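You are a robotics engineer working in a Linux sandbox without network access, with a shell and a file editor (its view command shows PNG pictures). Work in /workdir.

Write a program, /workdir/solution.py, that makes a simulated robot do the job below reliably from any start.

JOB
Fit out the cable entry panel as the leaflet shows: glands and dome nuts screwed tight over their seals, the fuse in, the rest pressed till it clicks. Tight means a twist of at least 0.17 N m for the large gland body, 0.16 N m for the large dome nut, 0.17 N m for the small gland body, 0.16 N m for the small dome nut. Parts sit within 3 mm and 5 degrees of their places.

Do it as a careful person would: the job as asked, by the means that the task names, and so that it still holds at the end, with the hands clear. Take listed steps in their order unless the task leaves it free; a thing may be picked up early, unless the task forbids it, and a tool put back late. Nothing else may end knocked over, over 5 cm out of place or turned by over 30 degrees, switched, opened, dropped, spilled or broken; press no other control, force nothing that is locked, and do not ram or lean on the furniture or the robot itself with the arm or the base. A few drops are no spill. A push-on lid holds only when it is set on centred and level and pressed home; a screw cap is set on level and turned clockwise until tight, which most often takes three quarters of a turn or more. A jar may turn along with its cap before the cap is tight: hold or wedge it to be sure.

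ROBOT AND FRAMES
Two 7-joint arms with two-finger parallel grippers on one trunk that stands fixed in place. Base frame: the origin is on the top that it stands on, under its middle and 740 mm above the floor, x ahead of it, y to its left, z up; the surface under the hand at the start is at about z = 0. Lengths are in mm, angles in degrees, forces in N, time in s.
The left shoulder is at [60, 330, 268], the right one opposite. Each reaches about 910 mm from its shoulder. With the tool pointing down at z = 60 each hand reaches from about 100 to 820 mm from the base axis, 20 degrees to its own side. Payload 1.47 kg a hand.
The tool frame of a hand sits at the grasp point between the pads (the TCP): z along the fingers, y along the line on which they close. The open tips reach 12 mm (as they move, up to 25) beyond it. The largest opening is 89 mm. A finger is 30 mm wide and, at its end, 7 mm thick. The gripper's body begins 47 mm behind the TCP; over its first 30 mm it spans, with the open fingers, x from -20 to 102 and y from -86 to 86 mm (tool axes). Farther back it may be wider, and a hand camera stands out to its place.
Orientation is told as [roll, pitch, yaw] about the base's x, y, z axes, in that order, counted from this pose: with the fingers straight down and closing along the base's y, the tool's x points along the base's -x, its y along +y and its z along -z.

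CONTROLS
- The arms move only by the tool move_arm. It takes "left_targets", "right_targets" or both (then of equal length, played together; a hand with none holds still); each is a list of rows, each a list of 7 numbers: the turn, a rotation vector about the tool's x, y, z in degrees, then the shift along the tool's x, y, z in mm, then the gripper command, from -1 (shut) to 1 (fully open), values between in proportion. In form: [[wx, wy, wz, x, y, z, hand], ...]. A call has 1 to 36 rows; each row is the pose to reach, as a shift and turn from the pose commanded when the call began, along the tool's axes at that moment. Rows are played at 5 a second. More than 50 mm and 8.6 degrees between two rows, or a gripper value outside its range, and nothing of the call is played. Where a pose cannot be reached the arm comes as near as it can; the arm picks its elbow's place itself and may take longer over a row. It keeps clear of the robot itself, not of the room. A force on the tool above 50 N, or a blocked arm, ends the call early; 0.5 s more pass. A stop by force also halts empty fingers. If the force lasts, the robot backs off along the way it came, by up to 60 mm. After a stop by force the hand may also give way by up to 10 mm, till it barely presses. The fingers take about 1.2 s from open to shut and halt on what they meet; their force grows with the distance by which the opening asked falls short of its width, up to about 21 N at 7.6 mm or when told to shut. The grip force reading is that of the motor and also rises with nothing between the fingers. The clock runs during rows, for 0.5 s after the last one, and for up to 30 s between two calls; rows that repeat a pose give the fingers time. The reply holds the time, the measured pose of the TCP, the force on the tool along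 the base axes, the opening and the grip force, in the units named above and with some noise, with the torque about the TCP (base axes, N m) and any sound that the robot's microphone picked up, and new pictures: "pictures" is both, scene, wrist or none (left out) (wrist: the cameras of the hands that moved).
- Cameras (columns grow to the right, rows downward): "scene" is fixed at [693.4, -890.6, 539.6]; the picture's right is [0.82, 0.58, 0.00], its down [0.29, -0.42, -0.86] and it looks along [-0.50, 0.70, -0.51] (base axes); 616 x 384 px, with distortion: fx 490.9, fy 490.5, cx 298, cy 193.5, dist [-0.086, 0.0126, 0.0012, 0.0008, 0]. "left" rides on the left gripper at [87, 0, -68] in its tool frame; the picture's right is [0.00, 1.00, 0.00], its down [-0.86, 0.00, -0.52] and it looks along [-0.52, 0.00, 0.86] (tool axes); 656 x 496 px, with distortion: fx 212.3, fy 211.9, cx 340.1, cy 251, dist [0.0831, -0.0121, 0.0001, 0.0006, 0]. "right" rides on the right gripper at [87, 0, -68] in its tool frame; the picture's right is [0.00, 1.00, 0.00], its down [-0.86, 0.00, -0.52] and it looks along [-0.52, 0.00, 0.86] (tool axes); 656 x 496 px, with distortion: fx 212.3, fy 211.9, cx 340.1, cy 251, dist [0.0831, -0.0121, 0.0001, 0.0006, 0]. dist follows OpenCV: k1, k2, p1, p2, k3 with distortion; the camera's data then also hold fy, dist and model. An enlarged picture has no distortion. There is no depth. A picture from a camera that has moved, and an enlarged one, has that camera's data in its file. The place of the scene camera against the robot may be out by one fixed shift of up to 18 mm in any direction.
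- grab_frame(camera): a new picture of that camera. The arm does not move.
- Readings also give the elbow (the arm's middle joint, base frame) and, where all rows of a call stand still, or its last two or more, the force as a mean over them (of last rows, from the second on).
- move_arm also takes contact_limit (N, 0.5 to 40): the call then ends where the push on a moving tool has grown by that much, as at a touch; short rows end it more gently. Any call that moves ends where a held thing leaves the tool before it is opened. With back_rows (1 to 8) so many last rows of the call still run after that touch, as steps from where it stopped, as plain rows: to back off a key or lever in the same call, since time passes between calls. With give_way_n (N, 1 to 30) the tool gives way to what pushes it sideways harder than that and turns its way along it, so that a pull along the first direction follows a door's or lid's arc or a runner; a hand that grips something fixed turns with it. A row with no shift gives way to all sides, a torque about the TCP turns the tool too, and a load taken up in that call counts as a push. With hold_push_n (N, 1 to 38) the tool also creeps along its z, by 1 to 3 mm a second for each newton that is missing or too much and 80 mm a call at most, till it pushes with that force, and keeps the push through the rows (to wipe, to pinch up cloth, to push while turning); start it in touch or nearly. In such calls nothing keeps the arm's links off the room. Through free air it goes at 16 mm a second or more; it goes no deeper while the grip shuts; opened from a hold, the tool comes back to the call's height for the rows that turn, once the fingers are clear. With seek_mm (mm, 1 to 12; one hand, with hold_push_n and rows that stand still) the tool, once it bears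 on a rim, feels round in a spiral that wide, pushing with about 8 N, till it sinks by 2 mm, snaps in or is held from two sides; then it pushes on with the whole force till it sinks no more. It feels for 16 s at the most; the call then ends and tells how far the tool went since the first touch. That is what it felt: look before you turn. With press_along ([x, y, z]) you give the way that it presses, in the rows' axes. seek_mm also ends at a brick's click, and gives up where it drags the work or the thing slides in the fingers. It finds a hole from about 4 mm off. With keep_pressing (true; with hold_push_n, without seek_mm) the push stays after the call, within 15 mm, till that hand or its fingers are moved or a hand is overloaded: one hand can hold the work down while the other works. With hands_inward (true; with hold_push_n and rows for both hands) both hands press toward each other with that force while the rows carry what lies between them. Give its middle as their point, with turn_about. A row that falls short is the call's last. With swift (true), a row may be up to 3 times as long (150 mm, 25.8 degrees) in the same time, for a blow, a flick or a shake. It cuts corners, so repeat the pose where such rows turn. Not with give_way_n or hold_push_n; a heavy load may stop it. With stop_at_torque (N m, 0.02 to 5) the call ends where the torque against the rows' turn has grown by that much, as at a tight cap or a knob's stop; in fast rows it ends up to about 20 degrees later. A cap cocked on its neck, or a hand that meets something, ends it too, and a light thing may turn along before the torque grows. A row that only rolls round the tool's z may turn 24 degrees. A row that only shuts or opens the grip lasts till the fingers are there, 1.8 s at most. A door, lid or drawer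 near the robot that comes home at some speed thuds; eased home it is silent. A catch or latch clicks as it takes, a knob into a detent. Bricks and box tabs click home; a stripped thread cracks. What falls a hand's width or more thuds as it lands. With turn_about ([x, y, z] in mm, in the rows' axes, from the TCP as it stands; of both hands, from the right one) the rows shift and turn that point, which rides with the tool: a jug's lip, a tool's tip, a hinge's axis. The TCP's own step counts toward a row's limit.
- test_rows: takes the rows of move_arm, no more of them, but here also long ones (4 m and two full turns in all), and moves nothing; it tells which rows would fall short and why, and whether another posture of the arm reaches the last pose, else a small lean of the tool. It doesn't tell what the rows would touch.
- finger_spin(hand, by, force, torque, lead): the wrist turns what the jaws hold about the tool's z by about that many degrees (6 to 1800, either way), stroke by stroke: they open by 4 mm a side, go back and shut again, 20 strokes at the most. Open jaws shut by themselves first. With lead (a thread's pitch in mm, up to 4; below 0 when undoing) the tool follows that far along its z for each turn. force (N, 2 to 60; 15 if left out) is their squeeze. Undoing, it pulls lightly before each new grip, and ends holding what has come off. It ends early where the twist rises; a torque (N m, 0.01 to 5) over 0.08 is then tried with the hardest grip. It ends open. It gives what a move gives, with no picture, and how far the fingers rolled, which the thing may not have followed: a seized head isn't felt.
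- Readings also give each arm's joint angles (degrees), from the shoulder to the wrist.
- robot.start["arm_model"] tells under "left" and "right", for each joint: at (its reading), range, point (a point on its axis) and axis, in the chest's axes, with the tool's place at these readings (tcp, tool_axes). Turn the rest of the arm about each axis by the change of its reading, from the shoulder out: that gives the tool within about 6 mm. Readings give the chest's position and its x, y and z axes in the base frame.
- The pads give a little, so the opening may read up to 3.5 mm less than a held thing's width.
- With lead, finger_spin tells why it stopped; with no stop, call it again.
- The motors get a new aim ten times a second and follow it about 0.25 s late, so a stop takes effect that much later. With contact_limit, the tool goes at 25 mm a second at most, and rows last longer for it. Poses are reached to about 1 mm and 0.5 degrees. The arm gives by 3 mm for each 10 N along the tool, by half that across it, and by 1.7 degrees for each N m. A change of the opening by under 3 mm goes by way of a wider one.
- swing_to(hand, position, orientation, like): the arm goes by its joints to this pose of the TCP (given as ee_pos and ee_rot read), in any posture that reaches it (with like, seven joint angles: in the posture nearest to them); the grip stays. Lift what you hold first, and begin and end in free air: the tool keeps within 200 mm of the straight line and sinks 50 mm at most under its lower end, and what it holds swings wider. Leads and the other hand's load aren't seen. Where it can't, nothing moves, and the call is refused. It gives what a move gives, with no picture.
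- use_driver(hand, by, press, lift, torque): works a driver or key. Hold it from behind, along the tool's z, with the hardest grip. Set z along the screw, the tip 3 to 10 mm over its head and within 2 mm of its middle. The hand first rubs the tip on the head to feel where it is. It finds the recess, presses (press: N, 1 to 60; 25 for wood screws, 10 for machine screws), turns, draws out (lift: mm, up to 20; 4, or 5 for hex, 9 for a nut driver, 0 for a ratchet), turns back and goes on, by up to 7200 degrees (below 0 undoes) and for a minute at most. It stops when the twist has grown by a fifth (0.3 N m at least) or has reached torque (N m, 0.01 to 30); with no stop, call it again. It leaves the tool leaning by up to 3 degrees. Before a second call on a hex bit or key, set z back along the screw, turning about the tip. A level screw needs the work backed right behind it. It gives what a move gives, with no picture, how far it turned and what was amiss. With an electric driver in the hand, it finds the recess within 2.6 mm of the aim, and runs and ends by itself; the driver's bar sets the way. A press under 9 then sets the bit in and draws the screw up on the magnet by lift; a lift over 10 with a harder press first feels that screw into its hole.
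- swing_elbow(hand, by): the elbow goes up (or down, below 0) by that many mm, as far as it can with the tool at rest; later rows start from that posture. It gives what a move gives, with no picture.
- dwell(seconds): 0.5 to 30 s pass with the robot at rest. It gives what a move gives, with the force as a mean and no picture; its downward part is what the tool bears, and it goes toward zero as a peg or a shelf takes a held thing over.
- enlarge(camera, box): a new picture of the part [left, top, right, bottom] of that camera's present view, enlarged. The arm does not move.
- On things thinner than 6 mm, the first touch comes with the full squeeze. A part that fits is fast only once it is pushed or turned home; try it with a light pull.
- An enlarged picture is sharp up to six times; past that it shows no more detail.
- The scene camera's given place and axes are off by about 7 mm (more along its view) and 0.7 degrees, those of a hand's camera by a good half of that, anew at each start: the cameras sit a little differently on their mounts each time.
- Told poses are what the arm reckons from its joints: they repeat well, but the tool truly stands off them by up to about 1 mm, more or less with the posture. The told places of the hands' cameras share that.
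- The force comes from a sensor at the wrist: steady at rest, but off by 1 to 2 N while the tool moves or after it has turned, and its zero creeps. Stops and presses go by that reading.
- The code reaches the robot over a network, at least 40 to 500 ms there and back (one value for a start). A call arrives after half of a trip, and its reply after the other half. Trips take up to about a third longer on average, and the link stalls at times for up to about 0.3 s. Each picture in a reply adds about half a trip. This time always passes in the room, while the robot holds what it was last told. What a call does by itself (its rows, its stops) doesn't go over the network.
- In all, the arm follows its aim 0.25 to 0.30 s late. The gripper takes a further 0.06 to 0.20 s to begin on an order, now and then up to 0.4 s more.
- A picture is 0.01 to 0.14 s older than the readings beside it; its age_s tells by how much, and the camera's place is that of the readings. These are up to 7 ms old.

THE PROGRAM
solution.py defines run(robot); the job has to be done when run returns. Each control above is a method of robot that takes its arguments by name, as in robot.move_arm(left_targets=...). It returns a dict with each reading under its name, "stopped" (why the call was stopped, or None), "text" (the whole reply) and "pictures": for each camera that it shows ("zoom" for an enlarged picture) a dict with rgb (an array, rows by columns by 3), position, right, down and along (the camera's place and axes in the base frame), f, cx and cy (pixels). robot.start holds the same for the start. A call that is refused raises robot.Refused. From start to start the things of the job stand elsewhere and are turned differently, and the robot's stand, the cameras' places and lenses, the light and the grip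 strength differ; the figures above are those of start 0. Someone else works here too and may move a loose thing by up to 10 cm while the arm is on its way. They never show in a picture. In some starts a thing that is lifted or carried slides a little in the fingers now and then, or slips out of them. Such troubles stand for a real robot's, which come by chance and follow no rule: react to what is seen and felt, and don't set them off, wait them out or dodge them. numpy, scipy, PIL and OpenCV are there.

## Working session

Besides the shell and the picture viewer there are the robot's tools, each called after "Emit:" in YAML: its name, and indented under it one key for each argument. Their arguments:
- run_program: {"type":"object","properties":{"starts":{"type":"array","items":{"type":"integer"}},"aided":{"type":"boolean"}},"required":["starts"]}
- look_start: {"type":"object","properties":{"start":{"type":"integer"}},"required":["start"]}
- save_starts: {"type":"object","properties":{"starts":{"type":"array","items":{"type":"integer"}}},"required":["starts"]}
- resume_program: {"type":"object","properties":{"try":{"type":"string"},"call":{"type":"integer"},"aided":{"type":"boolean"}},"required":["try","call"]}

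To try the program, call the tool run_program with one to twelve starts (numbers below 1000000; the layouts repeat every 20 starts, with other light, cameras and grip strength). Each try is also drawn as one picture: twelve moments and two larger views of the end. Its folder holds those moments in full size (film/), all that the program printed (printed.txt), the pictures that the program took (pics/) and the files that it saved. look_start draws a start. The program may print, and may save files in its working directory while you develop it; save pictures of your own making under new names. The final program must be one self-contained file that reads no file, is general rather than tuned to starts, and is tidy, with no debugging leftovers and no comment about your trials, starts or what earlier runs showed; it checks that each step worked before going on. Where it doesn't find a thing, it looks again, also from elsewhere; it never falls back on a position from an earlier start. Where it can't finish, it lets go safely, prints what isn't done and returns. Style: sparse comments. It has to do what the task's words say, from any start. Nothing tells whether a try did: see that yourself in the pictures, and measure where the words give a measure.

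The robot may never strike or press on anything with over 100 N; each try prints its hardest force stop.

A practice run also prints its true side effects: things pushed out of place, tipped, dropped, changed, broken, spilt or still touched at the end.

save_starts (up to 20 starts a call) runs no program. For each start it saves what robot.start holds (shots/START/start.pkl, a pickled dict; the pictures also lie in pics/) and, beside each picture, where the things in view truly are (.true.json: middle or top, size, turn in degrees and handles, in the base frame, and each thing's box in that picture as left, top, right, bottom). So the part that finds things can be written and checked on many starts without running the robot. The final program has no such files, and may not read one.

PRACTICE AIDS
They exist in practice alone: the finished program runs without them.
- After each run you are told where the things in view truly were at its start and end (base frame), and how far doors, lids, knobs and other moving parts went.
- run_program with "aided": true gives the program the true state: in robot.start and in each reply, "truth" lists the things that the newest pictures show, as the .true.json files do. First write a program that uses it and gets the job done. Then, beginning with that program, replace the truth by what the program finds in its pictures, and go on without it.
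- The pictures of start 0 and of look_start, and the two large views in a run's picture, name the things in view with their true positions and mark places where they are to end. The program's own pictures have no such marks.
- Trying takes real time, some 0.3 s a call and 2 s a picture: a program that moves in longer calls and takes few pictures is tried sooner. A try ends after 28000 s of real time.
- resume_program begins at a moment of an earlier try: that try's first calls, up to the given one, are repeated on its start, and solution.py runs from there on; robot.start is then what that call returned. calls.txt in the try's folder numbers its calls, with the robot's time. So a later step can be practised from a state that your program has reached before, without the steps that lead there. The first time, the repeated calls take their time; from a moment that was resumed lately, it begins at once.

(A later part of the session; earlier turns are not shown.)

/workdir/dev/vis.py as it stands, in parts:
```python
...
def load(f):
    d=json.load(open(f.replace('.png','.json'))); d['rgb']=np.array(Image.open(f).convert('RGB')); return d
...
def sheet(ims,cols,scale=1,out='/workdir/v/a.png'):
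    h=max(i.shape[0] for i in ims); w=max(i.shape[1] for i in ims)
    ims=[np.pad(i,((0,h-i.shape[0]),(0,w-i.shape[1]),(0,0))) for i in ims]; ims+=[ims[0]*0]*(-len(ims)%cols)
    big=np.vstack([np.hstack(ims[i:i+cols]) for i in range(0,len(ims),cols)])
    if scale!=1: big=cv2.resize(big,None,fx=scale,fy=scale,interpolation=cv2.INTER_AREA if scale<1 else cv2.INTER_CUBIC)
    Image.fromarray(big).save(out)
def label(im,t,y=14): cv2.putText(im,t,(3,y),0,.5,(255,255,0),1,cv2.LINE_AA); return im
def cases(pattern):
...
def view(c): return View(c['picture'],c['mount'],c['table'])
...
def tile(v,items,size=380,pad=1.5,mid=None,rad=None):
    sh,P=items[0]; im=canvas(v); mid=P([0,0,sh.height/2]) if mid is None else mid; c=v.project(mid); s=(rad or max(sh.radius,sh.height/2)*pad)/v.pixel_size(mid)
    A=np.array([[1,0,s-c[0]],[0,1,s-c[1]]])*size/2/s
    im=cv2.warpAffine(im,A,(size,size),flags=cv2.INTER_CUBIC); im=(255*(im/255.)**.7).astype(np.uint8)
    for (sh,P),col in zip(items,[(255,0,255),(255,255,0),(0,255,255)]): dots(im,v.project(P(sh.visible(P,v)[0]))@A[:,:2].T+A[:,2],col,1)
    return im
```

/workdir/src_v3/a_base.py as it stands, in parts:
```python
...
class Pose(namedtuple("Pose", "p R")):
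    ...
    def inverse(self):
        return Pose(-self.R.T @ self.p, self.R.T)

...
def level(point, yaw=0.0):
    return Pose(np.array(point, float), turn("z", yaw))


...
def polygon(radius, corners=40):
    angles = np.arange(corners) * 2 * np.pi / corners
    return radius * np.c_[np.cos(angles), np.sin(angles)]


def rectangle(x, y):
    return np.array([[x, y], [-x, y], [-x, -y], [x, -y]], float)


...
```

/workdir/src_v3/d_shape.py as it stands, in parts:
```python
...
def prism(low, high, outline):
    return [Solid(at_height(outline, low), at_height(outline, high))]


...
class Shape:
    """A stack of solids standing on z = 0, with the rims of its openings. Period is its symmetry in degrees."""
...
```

Emit:
run_program:
  starts: [410,411,412,413,414,415,416,417,418,419,420,421]
  aided: true

```text
start 410: the program ran to its end; ended at 1749 s after 936 calls; force stops 0; side effects: none; picture: runs/043_start410/film.png
truly, at the start (base frame, mm): red gland seal middle [442.0, 122.0, 11.0], turned -152.0 degrees; blue gland seal middle [474.0, 359.0, 11.0], turned -150.0 degrees; fuse middle [268.0, -44.0, 20.0], turned -156.0 degrees; large gland body middle [293.0, 322.0, 16.0], turned -117.0 degrees; large dome nut middle [473.0, 199.0, 11.0], turned -79.0 degrees; small gland body middle [461.0, 302.0, 16.0], turned -128.0 degrees; small dome nut middle [575.0, 349.0, 11.0], turned -87.0 degrees; mains inlet middle [141.0, 28.0, 14.0], turned -74.0 degrees; green indicator middle [231.0, -60.0, 22.0], turned -156.0 degrees; white grommet middle [182.0, -159.0, 9.0], turned -104.0 degrees; fuse holder middle [304.0, -28.0, 20.0], turned -156.0 degrees; fuse cap middle [170.0, -80.0, 7.0], turned -158.0 degrees; leaflet middle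 [561.0, -20.0, 133.0], turned -126.0 degrees; parts block middle [268.0, -44.0, 8.0], turned -156.0 degrees
truly, at the end (base frame, mm): red gland seal middle [442.0, 122.0, 11.0], turned -152.0 degrees; blue gland seal middle [474.0, 359.0, 11.0], turned -150.0 degrees; fuse middle [295.0, 470.0, 3.0], turned -42.0 degrees; large gland body middle [293.0, 322.0, 16.0], turned -117.0 degrees; large dome nut middle [473.0, 199.0, 11.0], turned -79.0 degrees; small gland body middle [391.0, 433.0, 16.0], turned 167.0 degrees; small dome nut middle [393.0, 171.0, 11.0], turned -14.0 degrees; mains inlet middle [141.0, 28.0, 14.0], turned -74.0 degrees; green indicator middle [361.0, 411.0, 18.0], turned -73.0 degrees; white grommet middle [182.0, -159.0, 9.0], turned -104.0 degrees; fuse holder middle [304.0, -28.0, 20.0], turned -157.0 degrees; fuse cap middle [170.0, -80.0, 7.0], turned -158.0 degrees; parts block middle [268.0, -43.0, 8.0], turned -157.0 degrees; leaflet middle [561.0, -20.0, 133.0], turned -126.0 degrees
FAIL small dome nut the small dome nut was not found within reach

start 411: the program ran to its end; ended at 981 s after 598 calls; force stops 0; side effects: none; picture: runs/043_start411/film.png
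truly, at the start (base frame, mm): red gland seal middle [304.0, 6.0, 11.0], turned -25.0 degrees; blue gland seal middle [124.0, 3.0, 11.0], turned -14.0 degrees; fuse middle [596.0, -211.0, 20.0], turned -23.0 degrees; large gland body middle [120.0, -171.0, 16.0], turned -29.0 degrees; large dome nut middle [357.0, 118.0, 11.0], turned -58.0 degrees; small gland body middle [87.0, -71.0, 16.0], turned -24.0 degrees; small dome nut middle [174.0, 166.0, 11.0], turned -4.0 degrees; mains inlet middle [467.0, -172.0, 14.0], turned 19.0 degrees; green indicator middle [633.0, -226.0, 22.0], turned -23.0 degrees; white grommet middle [471.0, -397.0, 9.0], turned -15.0 degrees; fuse holder middle [559.0, -195.0, 20.0], turned -23.0 degrees; fuse cap middle [531.0, -247.0, 7.0], turned -40.0 degrees; leaflet middle [631.0, 10.0, 133.0], turned -51.0 degrees; parts block middle [596.0, -211.0, 8.0], turned -23.0 degrees
truly, at the end (base frame, mm): red gland seal middle [304.0, 6.0, 11.0], turned -25.0 degrees; blue gland seal middle [124.0, 3.0, 11.0], turned -14.0 degrees; fuse middle [595.0, -211.0, 20.0], turned -22.0 degrees; large gland body middle [366.0, -429.0, 16.0], turned -138.0 degrees; large dome nut middle [357.0, 118.0, 11.0], turned -58.0 degrees; small gland body middle [227.0, 72.0, 16.0], turned 7.0 degrees; small dome nut middle [492.0, -511.0, 11.0], turned -80.0 degrees; mains inlet middle [467.0, -172.0, 14.0], turned 19.0 degrees; green indicator middle [632.0, -226.0, 22.0], turned -22.0 degrees; white grommet middle [471.0, -397.0, 9.0], turned -15.0 degrees; fuse holder middle [427.0, -49.0, 16.0], turned 136.0 degrees; fuse cap middle [427.0, -278.0, 57.0], turned 85.0 degrees; parts block middle [594.0, -211.0, 8.0], turned -22.0 degrees
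FAIL fuse cap the fuse cap was not found within reach

start 412: the program ran to its end; ended at 937 s after 511 calls; force stops 0; side effects: none; picture: runs/043_start412/film.png
truly, at the start (base frame, mm): red gland seal middle [166.0, 76.0, 11.0], turned -31.0 degrees; blue gland seal middle [112.0, 88.0, 11.0], turned -70.0 degrees; fuse middle [534.0, -232.0, 20.0], turned -44.0 degrees; large gland body middle [113.0, -120.0, 16.0], turned -50.0 degrees; large dome nut middle [300.0, 26.0, 11.0], turned -52.0 degrees; small gland body middle [129.0, 17.0, 16.0], turned -7.0 degrees; small dome nut middle [202.0, 165.0, 11.0], turned -40.0 degrees; mains inlet middle [457.0, -330.0, 14.0], turned -24.0 degrees; green indicator middle [563.0, -260.0, 22.0], turned -44.0 degrees; white grommet middle [389.0, -303.0, 9.0], turned -23.0 degrees; fuse holder middle [506.0, -204.0, 20.0], turned -44.0 degrees; fuse cap middle [521.0, -291.0, 7.0], turned -58.0 degrees; parts block middle [534.0, -232.0, 8.0], turned -44.0 degrees; leaflet middle [525.0, 57.0, 133.0], turned -56.0 degrees
truly, at the end (base frame, mm): red gland seal middle [371.0, -413.0, 11.0], turned 93.0 degrees; blue gland seal middle [112.0, 88.0, 11.0], turned -71.0 degrees; fuse middle [534.0, -232.0, 20.0], turned -44.0 degrees; large gland body middle [113.0, -120.0, 16.0], turned -50.0 degrees; large dome nut middle [300.0, 26.0, 11.0], turned -52.0 degrees; small gland body middle [492.0, -394.0, 16.0], turned -98.0 degrees; small dome nut middle [202.0, 165.0, 11.0], turned -40.0 degrees; mains inlet middle [331.0, -513.0, 14.0], turned 86.0 degrees; green indicator middle [563.0, -259.0, 22.0], turned -44.0 degrees; white grommet middle [431.0, -333.0, 9.0], turned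 -126.0 degrees; fuse holder middle [492.0, -433.0, 16.0], turned 124.0 degrees; fuse cap middle [521.0, -291.0, 7.0], turned -58.0 degrees; parts block middle [534.0, -232.0, 8.0], turned -44.0 degrees; leaflet middle [525.0, 57.0, 133.0], turned -56.0 degrees

start 413: the program ran to its end; ended at 1586 s after 919 calls; force stops 0; side effects: none; picture: runs/043_start413/film.png
truly, at the start (base frame, mm): red gland seal middle [269.0, -71.0, 11.0], turned -24.0 degrees; blue gland seal middle [181.0, 100.0, 11.0], turned -77.0 degrees; fuse middle [580.0, -258.0, 20.0], turned -20.0 degrees; large gland body middle [95.0, -197.0, 16.0], turned -9.0 degrees; large dome nut middle [312.0, -32.0, 11.0], turned -31.0 degrees; small gland body middle [58.0, -61.0, 16.0], turned -60.0 degrees; small dome nut middle [208.0, 154.0, 11.0], turned -47.0 degrees; mains inlet middle [293.0, -385.0, 14.0], turned -29.0 degrees; green indicator middle [618.0, -271.0, 22.0], turned -20.0 degrees; white grommet middle [570.0, -401.0, 9.0], turned -66.0 degrees; fuse holder middle [542.0, -244.0, 20.0], turned -20.0 degrees; fuse cap middle [472.0, -182.0, 7.0], turned -81.0 degrees; leaflet middle [464.0, 46.0, 133.0], turned -46.0 degrees; parts block middle [580.0, -258.0, 8.0], turned -20.0 degrees
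truly, at the end (base frame, mm): red gland seal middle [269.0, -71.0, 11.0], turned -24.0 degrees; blue gland seal middle [181.0, 100.0, 11.0], turned -77.0 degrees; fuse middle [157.0, -99.0, 6.0], turned 82.0 degrees; large gland body middle [95.0, -197.0, 16.0], turned -9.0 degrees; large dome nut middle [312.0, -32.0, 11.0], turned -31.0 degrees; small gland body middle [471.0, -444.0, 16.0], turned 164.0 degrees; small dome nut middle [208.0, 154.0, 11.0], turned -47.0 degrees; mains inlet middle [293.0, -385.0, 14.0], turned -29.0 degrees; green indicator middle [618.0, -271.0, 22.0], turned -21.0 degrees; white grommet middle [577.0, -402.0, 9.0], turned -67.0 degrees; fuse holder middle [371.0, -464.0, 16.0], turned -119.0 degrees; fuse cap middle [472.0, -182.0, 7.0], turned -81.0 degrees; parts block middle [580.0, -257.0, 8.0], turned -21.0 degrees; leaflet middle [464.0, 46.0, 133.0], turned -46.0 degrees
FAIL fuse the fuse was not found within reach

start 414: the program ran to its end; ended at 911 s after 429 calls; force stops 0; side effects: none; picture: runs/043_start414/film.png
truly, at the start (base frame, mm): red gland seal middle [404.0, 441.0, 11.0], turned -130.0 degrees; blue gland seal middle [459.0, 451.0, 11.0], turned -104.0 degrees; large gland body middle [295.0, 356.0, 16.0], turned -144.0 degrees; large dome nut middle [486.0, 231.0, 11.0], turned -74.0 degrees; small gland body middle [407.0, 518.0, 16.0], turned -140.0 degrees; small dome nut middle [545.0, 278.0, 11.0], turned -108.0 degrees; mains inlet middle [24.0, 104.0, 14.0], turned -82.0 degrees; green indicator middle [210.0, -43.0, 22.0], turned -122.0 degrees; white grommet middle [140.0, -87.0, 9.0], turned -156.0 degrees; fuse holder middle [253.0, 25.0, 20.0],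 turned -122.0 degrees; leaflet middle [558.0, 39.0, 133.0], turned -129.0 degrees; parts block middle [231.0, -9.0, 8.0], turned -122.0 degrees
truly, at the end (base frame, mm): red gland seal middle [405.0, 442.0, 11.0], turned -129.0 degrees; blue gland seal middle [459.0, 451.0, 11.0], turned -104.0 degrees; fuse middle [231.0, -9.0, 20.0], turned -122.0 degrees; large gland body middle [271.0, 585.0, 16.0], turned 110.0 degrees; large dome nut middle [486.0, 231.0, 11.0], turned -74.0 degrees; small gland body middle [535.0, 387.0, 16.0], turned 57.0 degrees; small dome nut middle [545.0, 278.0, 11.0], turned -108.0 degrees; mains inlet middle [392.0, 564.0, 14.0], turned 65.0 degrees; green indicator middle [210.0, -43.0, 22.0], turned -122.0 degrees; white grommet middle [110.0, -116.0, 9.0], turned 108.0 degrees; fuse holder middle [253.0, 25.0, 20.0], turned -122.0 degrees; fuse cap middle [350.0, 64.0, 7.0], turned -176.0 degrees

start 415: the program ran to its end; ended at 858 s after 533 calls; force stops 0; side effects: none; picture: runs/043_start415/film.png
truly, at the start (base frame, mm): red gland seal middle [479.0, 306.0, 11.0], turned -164.0 degrees; blue gland seal middle [604.0, 311.0, 11.0], turned -106.0 degrees; fuse middle [244.0, -81.0, 20.0], turned -163.0 degrees; large gland body middle [405.0, 458.0, 16.0], turned -152.0 degrees; large dome nut middle [542.0, 270.0, 11.0], turned -138.0 degrees; small gland body middle [475.0, 406.0, 16.0], turned -129.0 degrees; small dome nut middle [566.0, 447.0, 11.0], turned -93.0 degrees; mains inlet middle [309.0, 46.0, 14.0], turned -69.0 degrees; green indicator middle [206.0, -93.0, 22.0], turned -163.0 degrees; white grommet middle [103.0, 83.0, 9.0], turned -165.0 degrees; fuse holder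 middle [283.0, -70.0, 20.0], turned -163.0 degrees; fuse cap middle [137.0, -23.0, 7.0], turned -147.0 degrees; leaflet middle [580.0, 55.0, 133.0], turned -139.0 degrees; parts block middle [244.0, -81.0, 8.0], turned -163.0 degrees
truly, at the end (base frame, mm): red gland seal middle [479.0, 306.0, 11.0], turned -164.0 degrees; blue gland seal middle [604.0, 311.0, 11.0], turned -106.0 degrees; fuse middle [244.0, -82.0, 20.0], turned -163.0 degrees; large gland body middle [371.0, 444.0, 16.0], turned -130.0 degrees; large dome nut middle [492.0, 524.0, 11.0], turned -156.0 degrees; small gland body middle [475.0, 406.0, 16.0], turned -129.0 degrees; small dome nut middle [566.0, 447.0, 11.0], turned -93.0 degrees; mains inlet middle [309.0, 46.0, 14.0], turned -69.0 degrees; green indicator middle [206.0, -93.0, 22.0], turned -163.0 degrees; white grommet middle [492.0, 204.0, 9.0], turned 130.0 degrees; fuse holder middle [103.0, 42.0, 9.0], turned -98.0 degrees; fuse cap middle [331.0, 544.0, 7.0], turned -6.0 degrees; leaflet middle [580.0, 55.0, 133.0], turned -139.0 degrees; parts block middle [245.0, -82.0, 8.0], turned -163.0 degrees

start 416: the program ran to its end; ended at 1284 s after 628 calls; force stops 0; side effects: none; picture: runs/043_start416/film.png
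truly, at the start (base frame, mm): red gland seal middle [518.0, 308.0, 11.0], turned -147.0 degrees; blue gland seal middle [415.0, 446.0, 11.0], turned -132.0 degrees; fuse middle [209.0, -55.0, 20.0], turned -103.0 degrees; large gland body middle [314.0, 371.0, 16.0], turned -119.0 degrees; large dome nut middle [540.0, 179.0, 11.0], turned -119.0 degrees; small gland body middle [462.0, 471.0, 16.0], turned -149.0 degrees; small dome nut middle [571.0, 337.0, 11.0], turned -99.0 degrees; mains inlet middle [40.0, 80.0, 14.0], turned -86.0 degrees; green indicator middle [199.0, -94.0, 22.0], turned -103.0 degrees; white grommet middle [104.0, 129.0, 9.0], turned -121.0 degrees; fuse holder middle [218.0, -17.0, 20.0], turned -103.0 degrees; fuse cap middle [270.0, 23.0, 7.0], turned -158.0 degrees; leaflet middle [552.0, -41.0, 133.0], turned -139.0 degrees; parts block middle [209.0, -55.0, 8.0], turned -103.0 degrees
truly, at the end (base frame, mm): red gland seal middle [352.0, 64.0, 11.0], turned 85.0 degrees; blue gland seal middle [415.0, 446.0, 11.0], turned -132.0 degrees; fuse middle [208.0, -54.0, 20.0], turned -103.0 degrees; large gland body middle [332.0, 504.0, 16.0], turned 2.0 degrees; large dome nut middle [540.0, 179.0, 11.0], turned -119.0 degrees; small gland body middle [462.0, 471.0, 16.0], turned -149.0 degrees; small dome nut middle [571.0, 337.0, 11.0], turned -99.0 degrees; mains inlet middle [40.0, 80.0, 14.0], turned -86.0 degrees; green indicator middle [438.0, 92.0, 10.0], turned 101.0 degrees; white grommet middle [111.0, -57.0, 9.0], turned -158.0 degrees; fuse holder middle [252.0, 584.0, 16.0], turned -178.0 degrees; fuse cap middle [270.0, 23.0, 7.0], turned -158.0 degrees

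start 417: the program ran to its end; ended at 1133 s after 620 calls; force stops 0; side effects: none; picture: runs/043_start417/film.png
truly, at the start (base frame, mm): red gland seal middle [505.0, 182.0, 11.0], turned -143.0 degrees; blue gland seal middle [494.0, 395.0, 11.0], turned -165.0 degrees; large gland body middle [426.0, 400.0, 16.0], turned -152.0 degrees; large dome nut middle [536.0, 242.0, 11.0], turned -94.0 degrees; small gland body middle [416.0, 512.0, 16.0], turned -91.0 degrees; small dome nut middle [604.0, 397.0, 11.0], turned -110.0 degrees; mains inlet middle [115.0, 134.0, 14.0], turned -80.0 degrees; green indicator middle [199.0, -75.0, 22.0], turned -119.0 degrees; white grommet middle [130.0, -22.0, 9.0], turned -142.0 degrees; fuse holder middle [238.0, -5.0, 20.0], turned -119.0 degrees; leaflet middle [519.0, 0.0, 133.0], turned -137.0 degrees; parts block middle [218.0, -40.0, 8.0], turned -119.0 degrees
truly, at the end (base frame, mm): red gland seal middle [505.0, 182.0, 11.0], turned -143.0 degrees; blue gland seal middle [494.0, 395.0, 11.0], turned -165.0 degrees; fuse middle [218.0, -39.0, 20.0], turned -119.0 degrees; large gland body middle [430.0, 412.0, 16.0], turned -163.0 degrees; large dome nut middle [536.0, 242.0, 11.0], turned -94.0 degrees; small gland body middle [492.0, 524.0, 16.0], turned 144.0 degrees; small dome nut middle [311.0, 544.0, 11.0], turned -140.0 degrees; mains inlet middle [115.0, 134.0, 14.0], turned -80.0 degrees; green indicator middle [512.0, 483.0, 18.0], turned -118.0 degrees; white grommet middle [130.0, -22.0, 9.0], turned -142.0 degrees; fuse holder middle [351.0, 83.0, 16.0], turned 46.0 degrees; fuse cap middle [181.0, 95.0, 57.0], turned 134.0 degrees
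FAIL fuse cap the fuse cap was not found within reach

start 418: the program ran to its end; ended at 1542 s after 839 calls; force stops 0; side effects: none; picture: runs/043_start418/film.png
truly, at the start (base frame, mm): red gland seal middle [285.0, 86.0, 11.0], turned -74.0 degrees; fuse middle [519.0, -166.0, 20.0], turned -52.0 degrees; large gland body middle [80.0, -140.0, 16.0], turned -45.0 degrees; large dome nut middle [300.0, -25.0, 11.0], turned 13.0 degrees; small gland body middle [100.0, -22.0, 16.0], turned -67.0 degrees; small dome nut middle [116.0, 49.0, 11.0], turned -43.0 degrees; mains inlet middle [455.0, -340.0, 14.0], turned -35.0 degrees; green indicator middle [544.0, -198.0, 22.0], turned -52.0 degrees; white grommet middle [417.0, -402.0, 9.0], turned -78.0 degrees; fuse holder middle [494.0, -135.0, 20.0], turned -52.0 degrees; fuse cap middle [484.0, -289.0, 7.0], turned -67.0 degrees; parts block middle [519.0, -166.0, 8.0], turned -52.0 degrees; leaflet middle [485.0, 137.0, 133.0], turned -34.0 degrees
truly, at the end (base frame, mm): red gland seal middle [285.0, 86.0, 11.0], turned -74.0 degrees; fuse middle [517.0, -167.0, 20.0], turned -52.0 degrees; large gland body middle [367.0, -449.0, 16.0], turned 69.0 degrees; large dome nut middle [306.0, -550.0, 11.0], turned -132.0 degrees; small gland body middle [100.0, -22.0, 16.0], turned -67.0 degrees; small dome nut middle [116.0, 49.0, 11.0], turned -43.0 degrees; mains inlet middle [455.0, -341.0, 14.0], turned -36.0 degrees; green indicator middle [518.0, -438.0, 11.0], turned 127.0 degrees; white grommet middle [426.0, -48.0, 9.0], turned -161.0 degrees; fuse holder middle [445.0, -490.0, 16.0], turned -89.0 degrees; fuse cap middle [484.0, -289.0, 7.0], turned -67.0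 degrees

start 419: the program ran to its end; ended at 1349 s after 679 calls; force stops 0; side effects: none; picture: runs/043_start419/film.png
truly, at the start (base frame, mm): red gland seal middle [108.0, -30.0, 11.0], turned -61.0 degrees; blue gland seal middle [179.0, 148.0, 11.0], turned -37.0 degrees; fuse middle [551.0, -250.0, 20.0], turned -44.0 degrees; large gland body middle [288.0, 16.0, 16.0], turned -5.0 degrees; large dome nut middle [236.0, 67.0, 11.0], turned -18.0 degrees; small gland body middle [78.0, 80.0, 16.0], turned -34.0 degrees; small dome nut middle [269.0, 163.0, 11.0], turned -38.0 degrees; mains inlet middle [340.0, -305.0, 14.0], turned 7.0 degrees; green indicator middle [579.0, -278.0, 22.0], turned -44.0 degrees; white grommet middle [498.0, -356.0, 9.0], turned -8.0 degrees; fuse holder middle [522.0, -222.0, 20.0], turned -44.0 degrees; fuse cap middle [494.0, -138.0, 7.0], turned -83.0 degrees; leaflet middle [529.0, 63.0, 133.0], turned -48.0 degrees; parts block middle [551.0, -250.0, 8.0], turned -44.0 degrees
truly, at the end (base frame, mm): red gland seal middle [107.0, -30.0, 11.0], turned -61.0 degrees; blue gland seal middle [179.0, 148.0, 11.0], turned -37.0 degrees; fuse middle [550.0, -250.0, 20.0], turned -45.0 degrees; large gland body middle [288.0, 16.0, 16.0], turned -5.0 degrees; large dome nut middle [236.0, 67.0, 11.0], turned -18.0 degrees; small gland body middle [78.0, 80.0, 16.0], turned -34.0 degrees; small dome nut middle [269.0, 163.0, 11.0], turned -38.0 degrees; mains inlet middle [391.0, -32.0, 14.0], turned 72.0 degrees; green indicator middle [262.0, -57.0, 56.0], turned 65.0 degrees; white grommet middle [452.0, -373.0, 9.0], turned 83.0 degrees; fuse holder middle [521.0, -222.0, 20.0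], turned -45.0 degrees; fuse cap middle [411.0, -473.0, 7.0], turned 142.0 degrees; leaflet middle [529.0, 63.0, 133.0], turned -48.0 degrees; parts block middle [550.0, -250.0, 8.0], turned -45.0 degrees
FAIL green indicator the green indicator was not found within reach

start 420: the program ran to its end; ended at 1364 s after 1208 calls; force stops 0; side effects: none; picture: runs/043_start420/film.png
truly, at the start (base frame, mm): blue gland seal middle [214.0, 52.0, 11.0], turned -67.0 degrees; fuse middle [586.0, -307.0, 20.0], turned -41.0 degrees; large gland body middle [21.0, -151.0, 16.0], turned -25.0 degrees; large dome nut middle [297.0, -62.0, 11.0], turned -34.0 degrees; small dome nut middle [55.0, 68.0, 11.0], turned -55.0 degrees; mains inlet middle [483.0, -241.0, 14.0], turned -34.0 degrees; green indicator middle [616.0, -333.0, 22.0], turned -41.0 degrees; white grommet middle [386.0, -410.0, 9.0], turned -35.0 degrees; fuse holder middle [555.0, -281.0, 20.0], turned -41.0 degrees; fuse cap middle [499.0, -386.0, 7.0], turned -79.0 degrees; leaflet middle [488.0, 20.0, 133.0], turned -42.0 degrees; parts block middle [586.0, -307.0, 8.0], turned -41.0 degrees
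truly, at the end (base frame, mm): red gland seal middle [167.0, -44.0, 11.0], turned -24.0 degrees; blue gland seal middle [214.0, 52.0, 11.0], turned -67.0 degrees; fuse middle [586.0, -307.0, 20.0], turned -41.0 degrees; large gland body middle [58.0, 30.0, 19.0], turned -125.0 degrees; large dome nut middle [297.0, -62.0, 11.0], turned -34.0 degrees; small gland body middle [89.0, -64.0, 16.0], turned -59.0 degrees; small dome nut middle [49.0, 73.0, 11.0], turned -52.0 degrees; mains inlet middle [483.0, -241.0, 14.0], turned -34.0 degrees; green indicator middle [616.0, -333.0, 22.0], turned -41.0 degrees; white grommet middle [386.0, -410.0, 9.0], turned -35.0 degrees; fuse holder middle [555.0, -281.0, 20.0], turned -41.0 degrees; fuse cap middle [492.0, -444.0, 7.0], turned -95.0 degrees; leaflet middle [488.0, 20.0, 133.0], turned -42.0 degrees; parts block middle [586.0, -307.0, 8.0], turned -41.0 degrees
FAIL large gland body the large gland body was not found within reach

start 421: the program ran to its end; ended at 1982 s after 858 calls; force stops 0; side effects: none; picture: runs/043_start421/film.png
truly, at the start (base frame, mm): red gland seal middle [474.0, 366.0, 11.0], turned -161.0 degrees; blue gland seal middle [515.0, 409.0, 11.0], turned -131.0 degrees; fuse middle [239.0, -48.0, 20.0], turned -126.0 degrees; large gland body middle [389.0, 447.0, 16.0], turned -116.0 degrees; large dome nut middle [440.0, 196.0, 11.0], turned -76.0 degrees; small gland body middle [433.0, 508.0, 16.0], turned -105.0 degrees; small dome nut middle [447.0, 304.0, 11.0], turned -108.0 degrees; mains inlet middle [51.0, 79.0, 14.0], turned -128.0 degrees; green indicator middle [216.0, -81.0, 22.0], turned -126.0 degrees; white grommet middle [118.0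, -87.0, 9.0], turned -117.0 degrees; fuse holder middle [263.0, -16.0, 20.0], turned -126.0 degrees; fuse cap middle [136.0, -17.0, 7.0], turned -109.0 degrees; leaflet middle [553.0, -17.0, 133.0], turned -130.0 degrees; parts block middle [239.0, -48.0, 8.0], turned -126.0 degrees
truly, at the end (base frame, mm): red gland seal middle [475.0, 367.0, 11.0], turned -167.0 degrees; blue gland seal middle [490.0, 483.0, 11.0], turned -63.0 degrees; fuse middle [239.0, -48.0, 20.0], turned -126.0 degrees; large gland body middle [389.0, 447.0, 16.0], turned -116.0 degrees; large dome nut middle [72.0, -18.0, 11.0], turned -92.0 degrees; small gland body middle [131.0, -60.0, 15.0], turned 156.0 degrees; small dome nut middle [447.0, 304.0, 11.0], turned -108.0 degrees; mains inlet middle [311.0, 543.0, 14.0], turned -50.0 degrees; green indicator middle [370.0, 62.0, 18.0], turned -110.0 degrees; white grommet middle [117.0, -90.0, 9.0], turned -119.0 degrees; fuse holder middle [263.0, -16.0, 20.0], turned -126.0 degrees; fuse cap middle [103.0, -49.0, 7.0], turned -173.0 degrees; leaflet middle [553.0, -17.0, 133.0], turned -130.0 degrees; parts block middle [239.0, -48.0, 8.0], turned -126.0 degrees
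FAIL small gland body the small gland body was not found within reach
FAIL large dome nut the large dome nut was not found within reach
```

```bash
cd /workdir; for d in runs/043_*; do echo "== $d"; grep "RESULT\|NOW" $d/log.txt | cut -c1-140 | uniq -f1; done
```

```text
== runs/043_start410
92 NOW fuse [403.0,274.0,3.0] 90 [-179.0,-21.0,-42.0] seen
156 RESULT ok fuse 106
210 NOW green indicator [181.0,-44.0,11.0] 81 [203.0,47.0,-34.0] seen
330 RESULT ok green indicator 165
409 NOW small gland body [553.0,334.0,16.0] 180 [-327.0,43.0,-29.0] seen
557 NOW small gland body [431.0,384.0,15.0] 104 [-277.0,-79.0,-30.0] seen
663 NOW small gland body [390.0,439.0,16.0] 0 [-286.0,-146.0,-29.0] seen
692 RESULT ok small gland body 351
756 NOW small dome nut [393.0,171.0,11.0] 180 [-99.0,45.0,-34.0] seen
1747 RESULT FAIL small dome nut the small dome nut was not found within reach
== runs/043_start411
87 NOW fuse holder [136.0,29.0,9.0] 80 [-274.0,5.0,-36.0] seen
165 NOW fuse holder [479.0,-3.0,9.0] 80 [-9.0,225.0,-36.0] seen
262 RESULT ok fuse holder 216
317 NOW fuse cap [427.0,-278.0,57.0] 0 [149.0,-6.0,12.0] seen
591 RESULT FAIL fuse cap the fuse cap was not found within reach
636 NOW small gland body [117.0,-67.0,16.0] 0 [-220.0,-77.0,-29.0] seen
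669 RESULT ok small gland body 77
777 NOW large gland body [460.0,-111.0,19.0] 104 [54.0,135.0,-26.0] seen
864 NOW large gland body [293.0,-416.0,16.0] 0 [152.0,-199.0,-29.0] seen
889 RESULT ok large gland body 210
950 NOW small dome nut [627.0,-426.0,11.0] 0 [395.0,31.0,-34.0] seen
973 RESULT ok small dome nut 73
== runs/043_start412
104 NOW red gland seal [173.0,43.0,11.0] 180 [-208.0,40.0,-34.0] seen
135 RESULT ok red gland seal 84
207 NOW fuse holder [132.0,73.0,9.0] 82 [-258.0,32.0,-36.0] seen
291 RESULT ok fuse holder 142
384 NOW mains inlet [426.0,-331.0,17.0] 75 [235.0,-44.0,-28.0] seen
484 RESULT ok mains inlet 181
580 NOW small gland body [19.0,56.0,15.0] 90 [-326.0,-60.0,-30.0] seen
736 NOW small gland body [231.0,87.0,15.0] 104 [-198.0,112.0,-30.0] seen
831 RESULT ok small gland body 335
900 NOW white grommet [436.0,-315.0,9.0] 0 [231.0,-26.0,-36.0] seen
926 RESULT ok white grommet 83
== runs/043_start413
87 NOW fuse holder [136.0,-68.0,9.0] 80 [-206.0,-14.0,-36.0] seen
154 RESULT ok fuse holder 110
214 NOW small gland body [58.0,-61.0,16.0] 0 [-266.0,-64.0,-29.0] seen
265 NOW small gland body [-6.0,-136.0,16.0] 0 [-258.0,-163.0,-29.0] seen
324 NOW small gland body [544.0,-402.0,18.0] 60 [319.0,39.0,-27.0] seen
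440 RESULT ok small gland body 276
496 NOW fuse [157.0,-99.0,6.0] 81 [-169.0,-21.0,-39.0] seen
1584 RESULT FAIL fuse the fuse was not found within reach
== runs/043_start414
110 NOW white grommet [97.0,40.0,9.0] 0 [253.0,-22.0,-36.0] seen
142 RESULT ok white grommet 85
223 NOW small gland body [397.0,356.0,16.0] 0 [-182.0,-32.0,-29.0] seen
253 RESULT ok small gland body 99
347 NOW mains inlet [497.0,472.0,14.0] 180 [-335.0,-43.0,-31.0] seen
547 RESULT ok mains inlet 282
622 NOW fuse cap [203.0,72.0,49.0] 0 [156.0,31.0,4.0] seen
652 RESULT ok fuse cap 93
760 NOW large gland body [352.0,389.0,16.0] 180 [-174.0,-87.0,-29.0] seen
898 RESULT ok large gland body 233
== runs/043_start415
85 NOW fuse cap [375.0,339.0,49.0] 0 [-155.0,-36.0,4.0] seen
160 RESULT ok fuse cap 116
218 NOW large dome nut [402.0,365.0,11.0] 180 [-193.0,-35.0,-34.0] seen
300 NOW large dome nut [508.0,513.0,11.0] 180 [-372.0,-65.0,-34.0] seen
406 RESULT ok large dome nut 236
461 NOW fuse holder [167.0,112.0,58.0] 0 [152.0,-23.0,13.0] seen
527 RESULT ok fuse holder 110
601 NOW large gland body [189.0,-42.0,19.0] 104 [246.0,101.0,-26.0] seen
759 RESULT ok large gland body 224
822 NOW white grommet [435.0,442.0,9.0] 0 [-270.0,-66.0,-36.0] seen
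847 RESULT ok white grommet 78
== runs/043_start416
110 NOW green indicator [110.0,34.0,11.0] 81 [248.0,-9.0,-34.0] seen
194 RESULT ok green indicator 138
279 NOW large gland body [121.0,-86.0,19.0] 90 [326.0,83.0,-26.0] seen
431 NOW large gland body [368.0,54.0,16.0] 180 [52.0,160.0,-29.0] seen
531 NOW large gland body [377.0,-38.0,16.0] 0 [111.0,231.0,-29.0] seen
614 RESULT ok large gland body 409
696 NOW white grommet [137.0,-40.0,9.0] 180 [282.0,62.0,-36.0] seen
928 NOW white grommet [89.0,-102.0,9.0] 0 [360.0,71.0,-36.0] seen
959 RESULT ok white grommet 330
1030 NOW red gland seal [171.0,55.0,11.0] 0 [190.0,19.0,-34.0] seen
1091 RESULT ok red gland seal 118
1159 NOW fuse holder [105.0,76.0,9.0] 80 [222.0,-43.0,-36.0] seen
1272 RESULT ok fuse holder 169
== runs/043_start417
94 NOW small dome nut [495.0,293.0,11.0] 180 [-207.0,81.0,-34.0] seen
215 RESULT ok small dome nut 164
283 NOW fuse cap [181.0,95.0,57.0] 0 [155.0,-1.0,12.0] seen
590 RESULT FAIL fuse cap the fuse cap was not found within reach
634 NOW green indicator [505.0,349.0,11.0] 81 [-254.0,49.0,-34.0] seen
749 RESULT ok green indicator 157
815 NOW fuse holder [211.0,26.0,16.0] 180 [183.0,69.0,-29.0] seen
934 RESULT ok fuse holder 174
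1018 NOW small gland body [599.0,510.0,15.0] 104 [-434.0,1.0,-30.0] seen
1122 RESULT ok small gland body 177
== runs/043_start418
93 NOW white grommet [182.0,27.0,9.0] 0 [-239.0,37.0,-36.0] seen
121 RESULT ok white grommet 75
183 NOW green indicator [559.0,-383.0,11.0] 81 [317.0,14.0,-34.0] seen
253 RESULT ok green indicator 120
313 NOW fuse holder [482.0,-320.0,16.0] 180 [218.0,4.0,-29.0] seen
479 NOW fuse holder [508.0,-449.0,9.0] 80 [328.0,-69.0,-36.0] seen
666 NOW fuse holder [439.0,-485.0,9.0] 80 [304.0,-143.0,-36.0] seen
775 RESULT ok fuse holder 511
854 NOW large gland body [156.0,5.0,19.0] 90 [-242.0,3.0,-26.0] seen
935 RESULT ok large gland body 149
1024 NOW large dome nut [184.0,-61.0,19.0] 90 [-176.0,-24.0,-26.0] seen
1112 NOW large dome nut [253.0,-267.0,11.0] 180 [19.0,-121.0,-34.0] seen
1383 NOW large dome nut [339.0,-518.0,11.0] 180 [257.0,-237.0,-34.0] seen
1531 RESULT ok large dome nut 585
== runs/043_start419
86 NOW white grommet [102.0,52.0,9.0] 180 [-264.0,-4.0,-36.0] seen
180 NOW white grommet [450.0,-375.0,9.0] 0 [284.0,-58.0,-36.0] seen
202 RESULT ok white grommet 159
257 NOW green indicator [182.0,-23.0,68.0] 0 [-155.0,0.0,23.0] seen
816 RESULT FAIL green indicator the green indicator was not found within reach
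842 NOW fuse cap [434.0,-69.0,7.0] 0 [56.0,146.0,-38.0] seen
885 NOW fuse cap [610.0,-390.0,8.0] 90 [407.0,45.0,-37.0] seen
947 RESULT ok fuse cap 129
1027 NOW mains inlet [132.0,6.0,13.0] 75 [-211.0,-15.0,-32.0] seen
1339 RESULT ok mains inlet 382
== runs/043_start420
87 NOW fuse cap [262.0,8.0,7.0] 180 [-170.0,129.0,-38.0] seen
166 NOW fuse cap [487.0,-441.0,7.0] 0 [306.0,-29.0,-38.0] seen
187 RESULT ok fuse cap 144
302 NOW large gland body [58.0,30.0,19.0] 105 [-330.0,0.0,-26.0] seen
962 NOW large gland body [58.0,30.0,19.0] 104 [-330.0,0.0,-26.0] seen
1362 RESULT FAIL large gland body the large gland body was not found within reach
== runs/043_start421
214 NOW mains inlet [413.0,390.0,17.0] 75 [-219.0,-45.0,-28.0] seen
305 RESULT ok mains inlet 257
386 NOW small gland body [131.0,-60.0,15.0] 90 [299.0,73.0,-30.0] seen
890 RESULT FAIL small gland body the small gland body was not found within reach
932 NOW green indicator [134.0,23.0,11.0] 81 [238.0,16.0,-34.0] seen
1108 RESULT ok green indicator 217
1168 NOW blue gland seal [264.0,340.0,9.0] 90 [-79.0,-116.0,-36.0] seen
1238 RESULT ok blue gland seal 120
1301 NOW large dome nut [72.0,-18.0,11.0] 180 [311.0,1.0,-34.0] seen
1980 RESULT FAIL large dome nut the large dome nut was not found within reach
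```

```bash
cd /workdir; f(){ awk -v a=$2 -v b=$3 '$1>=a && $1<=b' runs/043_start$1/log.txt | grep -v "   move\|way to\|test:\|elbow\|^[0-9]* rack" | cut -c1-190 | head -${4:-14}; echo; }; f 411 315 591 14; f 417 283 590 12; f 419 257 816 22; f 413 496 800 14;  f 421 386 600 12
```

```text
317 stock 12 [[[427.0,-49.0,0.0],0.0],[[427.0,-278.0,45.0],0.5]]
317 NOW fuse cap [427.0,-278.0,57.0] 0 [149.0,-6.0,12.0] seen
323  examine [427.03,-278.26,45.0] fuse cap 0.46 TRUTH e[0.1,-1.31,-5.01] foot50.0 yaw85.0 eyaw0.0 tilt0
328  level [fuse cap,90,0.26,0.6,TRUTH e[13.5,-9.24,-4.07] foot50.0 yaw85.0 eyaw-0.0 tilt0]
346  level4 0.19 -0.1
346  propped [fuse cap,31,0.31,1.15,TRUTH e[2.38,1.55,0.75] foot50.0 yaw85.0 eyaw0.0 tilt0]
360  examine [426.84,-49.15,0.0] fuse holder 1.0 TRUTH e[-0.67,0.94,-0.51] foot0.0 yaw136.0 eyaw0.0 tilt0
365  level [fuse holder,0,0.89,7.37,TRUTH e[-0.6,0.93,-0.74] foot0.0 yaw136.0 eyaw0.0 tilt0]
368  examine [337.76,-210.82,45.0] white grommet 0.16 TRUTH e[-133.47,186.19,44.48] foot0.0 yaw-15.0 eyaw-0.0 tilt0
372  level [fuse cap,90,0.21,0.06,TRUTH e[-98.53,53.87,-4.17] foot50.0 yaw85.0 eyaw0.0 tilt0]
384  level4 0.17 -0.36
384  propped [fuse cap,59,0.21,0.14,TRUTH e[-90.78,64.92,-8.6] foot50.0 yaw85.0 eyaw-0.0 tilt0]
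395  examine [557.14,-196.05,16.0] small gland body 0.19 TRUTH e[470.15,-116.37,15.52] foot0.0 yaw-24.0 eyaw-28.3 tilt0
400  level [fuse cap,90,0.2,-0.04,TRUTH e[115.55,76.27,-33.2] foot50.0 yaw85.0 eyaw0.0 tilt0]

283 stock 11 [[[311.0,545.0,0.0],0.0],[[182.0,97.0,45.0],0.5],[[145.0,133.0,45.0],1.0]]
283 NOW fuse cap [181.0,95.0,57.0] 0 [155.0,-1.0,12.0] seen
291  examine [181.8,97.07,45.0] fuse cap 0.56 TRUTH e[-0.57,0.05,-4.92] foot50.0 yaw134.0 eyaw0.0 tilt0
296  level [fuse cap,90,0.28,0.85,TRUTH e[-5.51,-11.51,-4.31] foot50.0 yaw134.0 eyaw-0.0 tilt0]
312  level4 0.1 -1.13
312  propped [fuse cap,15,0.37,1.86,TRUTH e[0.25,0.74,0.59] foot50.0 yaw134.0 eyaw-0.0 tilt0]
326  examine [310.77,545.12,0.0] small dome nut 0.76 TRUTH e[-0.18,0.13,0.2] foot0.0 yaw-140.0 eyaw0.4 tilt0
331  level [small dome nut,0,0.74,9.44,TRUTH e[-0.26,0.05,0.6] foot0.0 yaw-140.0 eyaw0.6 tilt0]
337  examine [144.75,133.42,45.0] mains inlet 0.2 TRUTH e[16.34,3.11,44.57] foot0.0 yaw-80.0 eyaw-88.4 tilt0
342  level [fuse cap,90,0.44,2.28,TRUTH e[-25.38,41.59,-4.06] foot50.0 yaw134.0 eyaw0.0 tilt0]
362  level4 0.15 -0.5
362  propped [fuse cap,67,0.28,0.87,TRUTH e[-50.27,50.82,4.9] foot50.0 yaw134.0 eyaw0.0 tilt0]

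257 stock 12 [[[451.0,-373.0,0.0],0.0],[[183.0,-27.0,45.0],0.5],[[135.0,3.0,0.0],1.1]]
257 NOW green indicator [182.0,-23.0,68.0] 0 [-155.0,0.0,23.0] seen
263  examine [451.13,-372.62,0.0] white grommet 0.84 TRUTH e[-0.62,0.73,0.14] foot0.0 yaw83.0 eyaw-0.0 tilt0
268  level [white grommet,0,0.64,6.59,TRUTH e[-0.67,0.3,-0.13] foot0.0 yaw83.0 eyaw-0.0 tilt0]
274  examine [183.35,-26.66,45.0] green indicator 0.44 TRUTH e[-0.31,1.27,-5.01] foot50.0 yaw61.0 eyaw0.0 tilt0
278  level None
298  propped [green indicator,15,0.39,2.34,TRUTH e[-1.62,2.57,1.08] foot50.0 yaw61.0 eyaw0.0 tilt0]
313  examine [135.11,3.11,0.0] mains inlet -0.19 TRUTH e[-198.43,305.29,-0.5] foot0.0 yaw7.0 eyaw129.5 tilt0
317  level [green indicator,180,-0.34,-6.08,TRUTH e[-36.7,15.44,-51.08] foot50.0 yaw61.0 eyaw0.0 tilt0]
323  examine [337.59,-140.03,45.0] small gland body 0.11 TRUTH e[264.36,-206.39,44.54] foot0.0 yaw-34.0 eyaw-7.5 tilt0
328  level [green indicator,81,0.17,-0.33,TRUTH e[164.23,-107.42,-12.66] foot50.0 yaw61.0 eyaw-0.0 tilt0]
343  level4 0.12 -1.01
343  propped [green indicator,61,0.14,-0.71,TRUTH e[163.72,-106.08,-15.9] foot50.0 yaw61.0 eyaw0.0 tilt0]
357  examine [519.22,-222.07,16.0] fuse holder 0.3 TRUTH e[0.74,-0.13,11.47] foot4.0 yaw-45.0 eyaw-0.0 tilt0
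362  level [green indicator,180,0.28,0.94,TRUTH e[338.47,-199.58,-34.65] foot50.0 yaw61.0 eyaw0.0 tilt0]
379  level4 0.26 0.83
379  propped [green indicator,14,0.34,1.55,TRUTH e[344.0,-201.49,-50.77] foot50.0 yaw61.0 eyaw-0.0 tilt0]
391  examine [548.95,-248.83,16.0] small gland body 0.14 TRUTH e[464.68,-318.08,15.49] foot0.0 yaw-34.0 eyaw-11.2 tilt0
396  level [green indicator,81,0.13,-0.83,TRUTH e[378.92,-223.44,-41.18] foot50.0 yaw61.0 eyaw-0.0 tilt0]
412  level4 0.09 -1.38
412  propped [green indicator,24,0.3,1.09,TRUTH e[343.06,-199.22,-46.61] foot50.0 yaw61.0 eyaw-0.0 tilt0]
422  examine [578.67,-275.6,16.0] small gland body 0.17 TRUTH e[503.35,-366.69,15.51] foot0.0 yaw-34.0 eyaw-11.3 tilt0

496 stock 20 [[[47.0,-600.0,0.0],1.5],[[49.0,-564.0,0.0],0.9],[[472.0,-445.0,0.0],0.0],[[82.0,-186.0,0.0],0.0],[[62.0,-191.0,0.0],0.0],[[52.0,-539.0,0.0],0.6],[[53.0,-632.0,0.0],1.9],[[14.0,
496 NOW fuse [157.0,-99.0,6.0] 81 [-169.0,-21.0,-39.0] seen
504  examine [151.84,-98.58,0.0] fuse -0.46 TRUTH e[-13.58,5.94,10.0] foot-1.0 yaw82.0 eyaw-0.0 tilt81
506  level [fuse,0,-0.87,-12.69,TRUTH e[-13.55,5.83,10.0] foot-1.0 yaw82.0 eyaw-0.0 tilt81]
525  level4 -1.02 -18.2
525  propped [fuse,19,0.48,2.74,TRUTH e[4.58,1.41,0.9] foot-1.0 yaw82.0 eyaw-0.0 tilt81]
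558  examine [471.54,-444.56,0.0] fuse 0.15 TRUTH e[311.18,-344.3,10.0] foot-1.0 yaw82.0 eyaw-0.0 tilt81
560  level [fuse,0,-0.41,-7.27,TRUTH e[310.81,-344.28,9.95] foot-1.0 yaw82.0 eyaw-0.0 tilt81]
568  examine [61.54,-190.58,0.0] fuse -0.54 TRUTH e[-87.99,-87.84,10.0] foot-1.0 yaw82.0 eyaw-0.0 tilt81
570  level [fuse,0,-0.96,-13.85,TRUTH e[-88.29,-87.4,9.95] foot-1.0 yaw82.0 eyaw-0.0 tilt81]
587  level4 -1.18 -20.65
587  propped [fuse,13,0.2,-0.06,TRUTH e[-78.17,-81.19,22.79] foot-1.0 yaw82.0 eyaw-0.0 tilt81]
602  examine [81.53,-185.9,0.0] fuse -0.28 TRUTH e[-68.95,-81.36,10.0] foot-1.0 yaw82.0 eyaw-0.0 tilt81
606    swing [60.0,-9.1,-0.2,105.2,-0.1,83.8,-0.1] p[276.7,41.9,359.2] e[114.14,195.5,19.17] yaw239.9 F[-0.1,0.4,0.2] M0.01 o0.0 q2 -9.1 q3 -0.2 q7 -0.1  

386 stock 12 [[[128.0,-59.0,0.0],0.0],[[105.0,-50.0,0.0],0.0],[[309.0,544.0,0.0],0.0]]
386 NOW small gland body [131.0,-60.0,15.0] 90 [299.0,73.0,-30.0] seen
396  examine [127.74,-59.47,0.0] white grommet 0.27 TRUTH e[10.82,35.15,-0.46] foot0.0 yaw-119.0 eyaw-0.0 tilt0
402  level [small gland body,90,0.47,3.93,TRUTH e[-1.19,0.2,-0.3] foot-8.0 yaw156.0 eyaw15.3 tilt90]
427  level4 0.6 5.87
427  propped [small gland body,90,0.6,6.75,TRUTH e[-0.61,0.38,0.27] foot-8.0 yaw156.0 eyaw15.4 tilt90]
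462  examine [105.17,-49.55,0.0] fuse cap 0.85 TRUTH e[-0.7,0.59,0.01] foot0.0 yaw-173.0 eyaw-0.0 tilt0
467  level [fuse cap,0,0.73,5.35,TRUTH e[-0.59,0.73,0.38] foot0.0 yaw-173.0 eyaw-0.0 tilt0]
480  examine [309.43,544.27,0.0] mains inlet 0.62 TRUTH e[-0.72,-0.03,-0.95] foot0.0 yaw-50.0 eyaw0.4 tilt0
485  level [mains inlet,0,0.61,5.8,TRUTH e[-0.77,-0.09,-0.69] foot0.0 yaw-50.0 eyaw0.5 tilt0]
499  examine [263.92,-14.89,16.0] fuse holder 0.23 TRUTH e[-0.05,0.08,11.48] foot4.0 yaw-126.0 eyaw-0.0 tilt0
504  level [fuse holder,0,0.19,-0.13,TRUTH e[-0.12,-0.03,11.36] foot4.0 yaw-126.0 eyaw-0.0 tilt0]
```

```bash
cd /workdir; cat > dev/t64.py <<'E'
from vis import *
ims=[]
for run,t0,t1,name in (('411',317,346,'fuse cap'),('417',283,312,'fuse cap'),('419',270,298,'green indicator'),('413',496,526,'fuse')):
    cs=[c for c in cases('043_start'+run) if t0<=c['t']<=t1+1 and c['tag'] in('high','aslant')]
    for c in cs[:5]:
        v=view(c); mid=np.array(c['truth']['centre'],float)
        ims.append(label(tile(v,[(Shape(prism(0,.1,polygon(.1,12))),level(mid))],size=230,mid=mid,rad=30),run))
    ims+=[ims[0]*0]*(5-len(cs[:5]))
sheet(ims,5)
E
cd dev; python3 t64.py
```

```text
(no output)
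```

View /workdir/v/a.png

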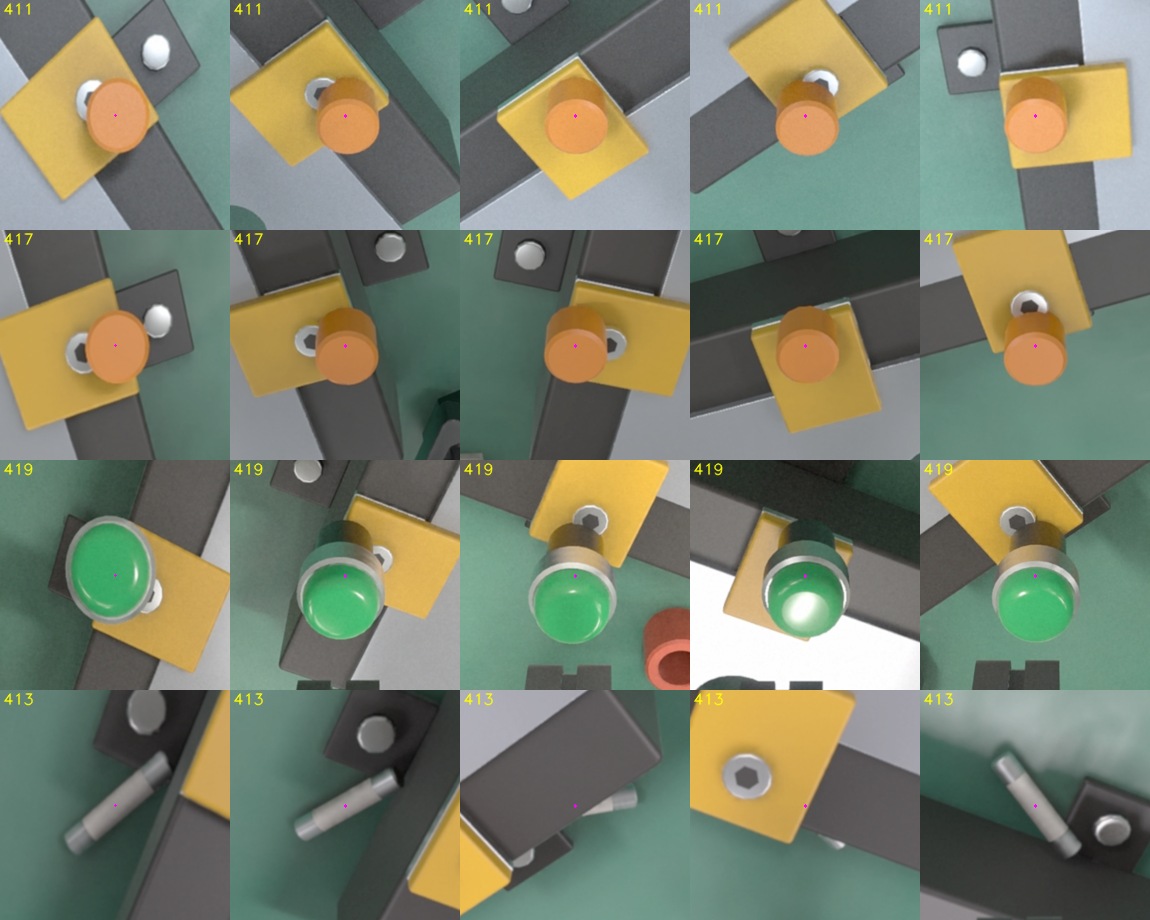

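```bash
cd /workdir; cat > dev/t65.py <<'E'
from vis import *
ims=[]
for run,t0,t1 in (('411',317,346),('413',496,526)):
    S=pickle.load(open(f'/workdir/runs/043_start{run}/setup.pkl','rb')); panel=Pose(*S['panel'])
    cs=[c for c in cases('043_start'+run) if t0<=c['t']<=t1+1 and c['tag'] in('high','aslant')]
    for c in cs[:5]:
        v=view(c); e=np.sign(panel.inverse()(np.array(c['truth']['centre'],float))[0])
        ims.append(label(tile(v,[(Shape(prism(0,5,rectangle(15,13))),panel@level([142*e,0,0]))],size=230,rad=28),run))
sheet(ims,5)
E
cd dev; python3 t65.py
```

```text
(no output)
```

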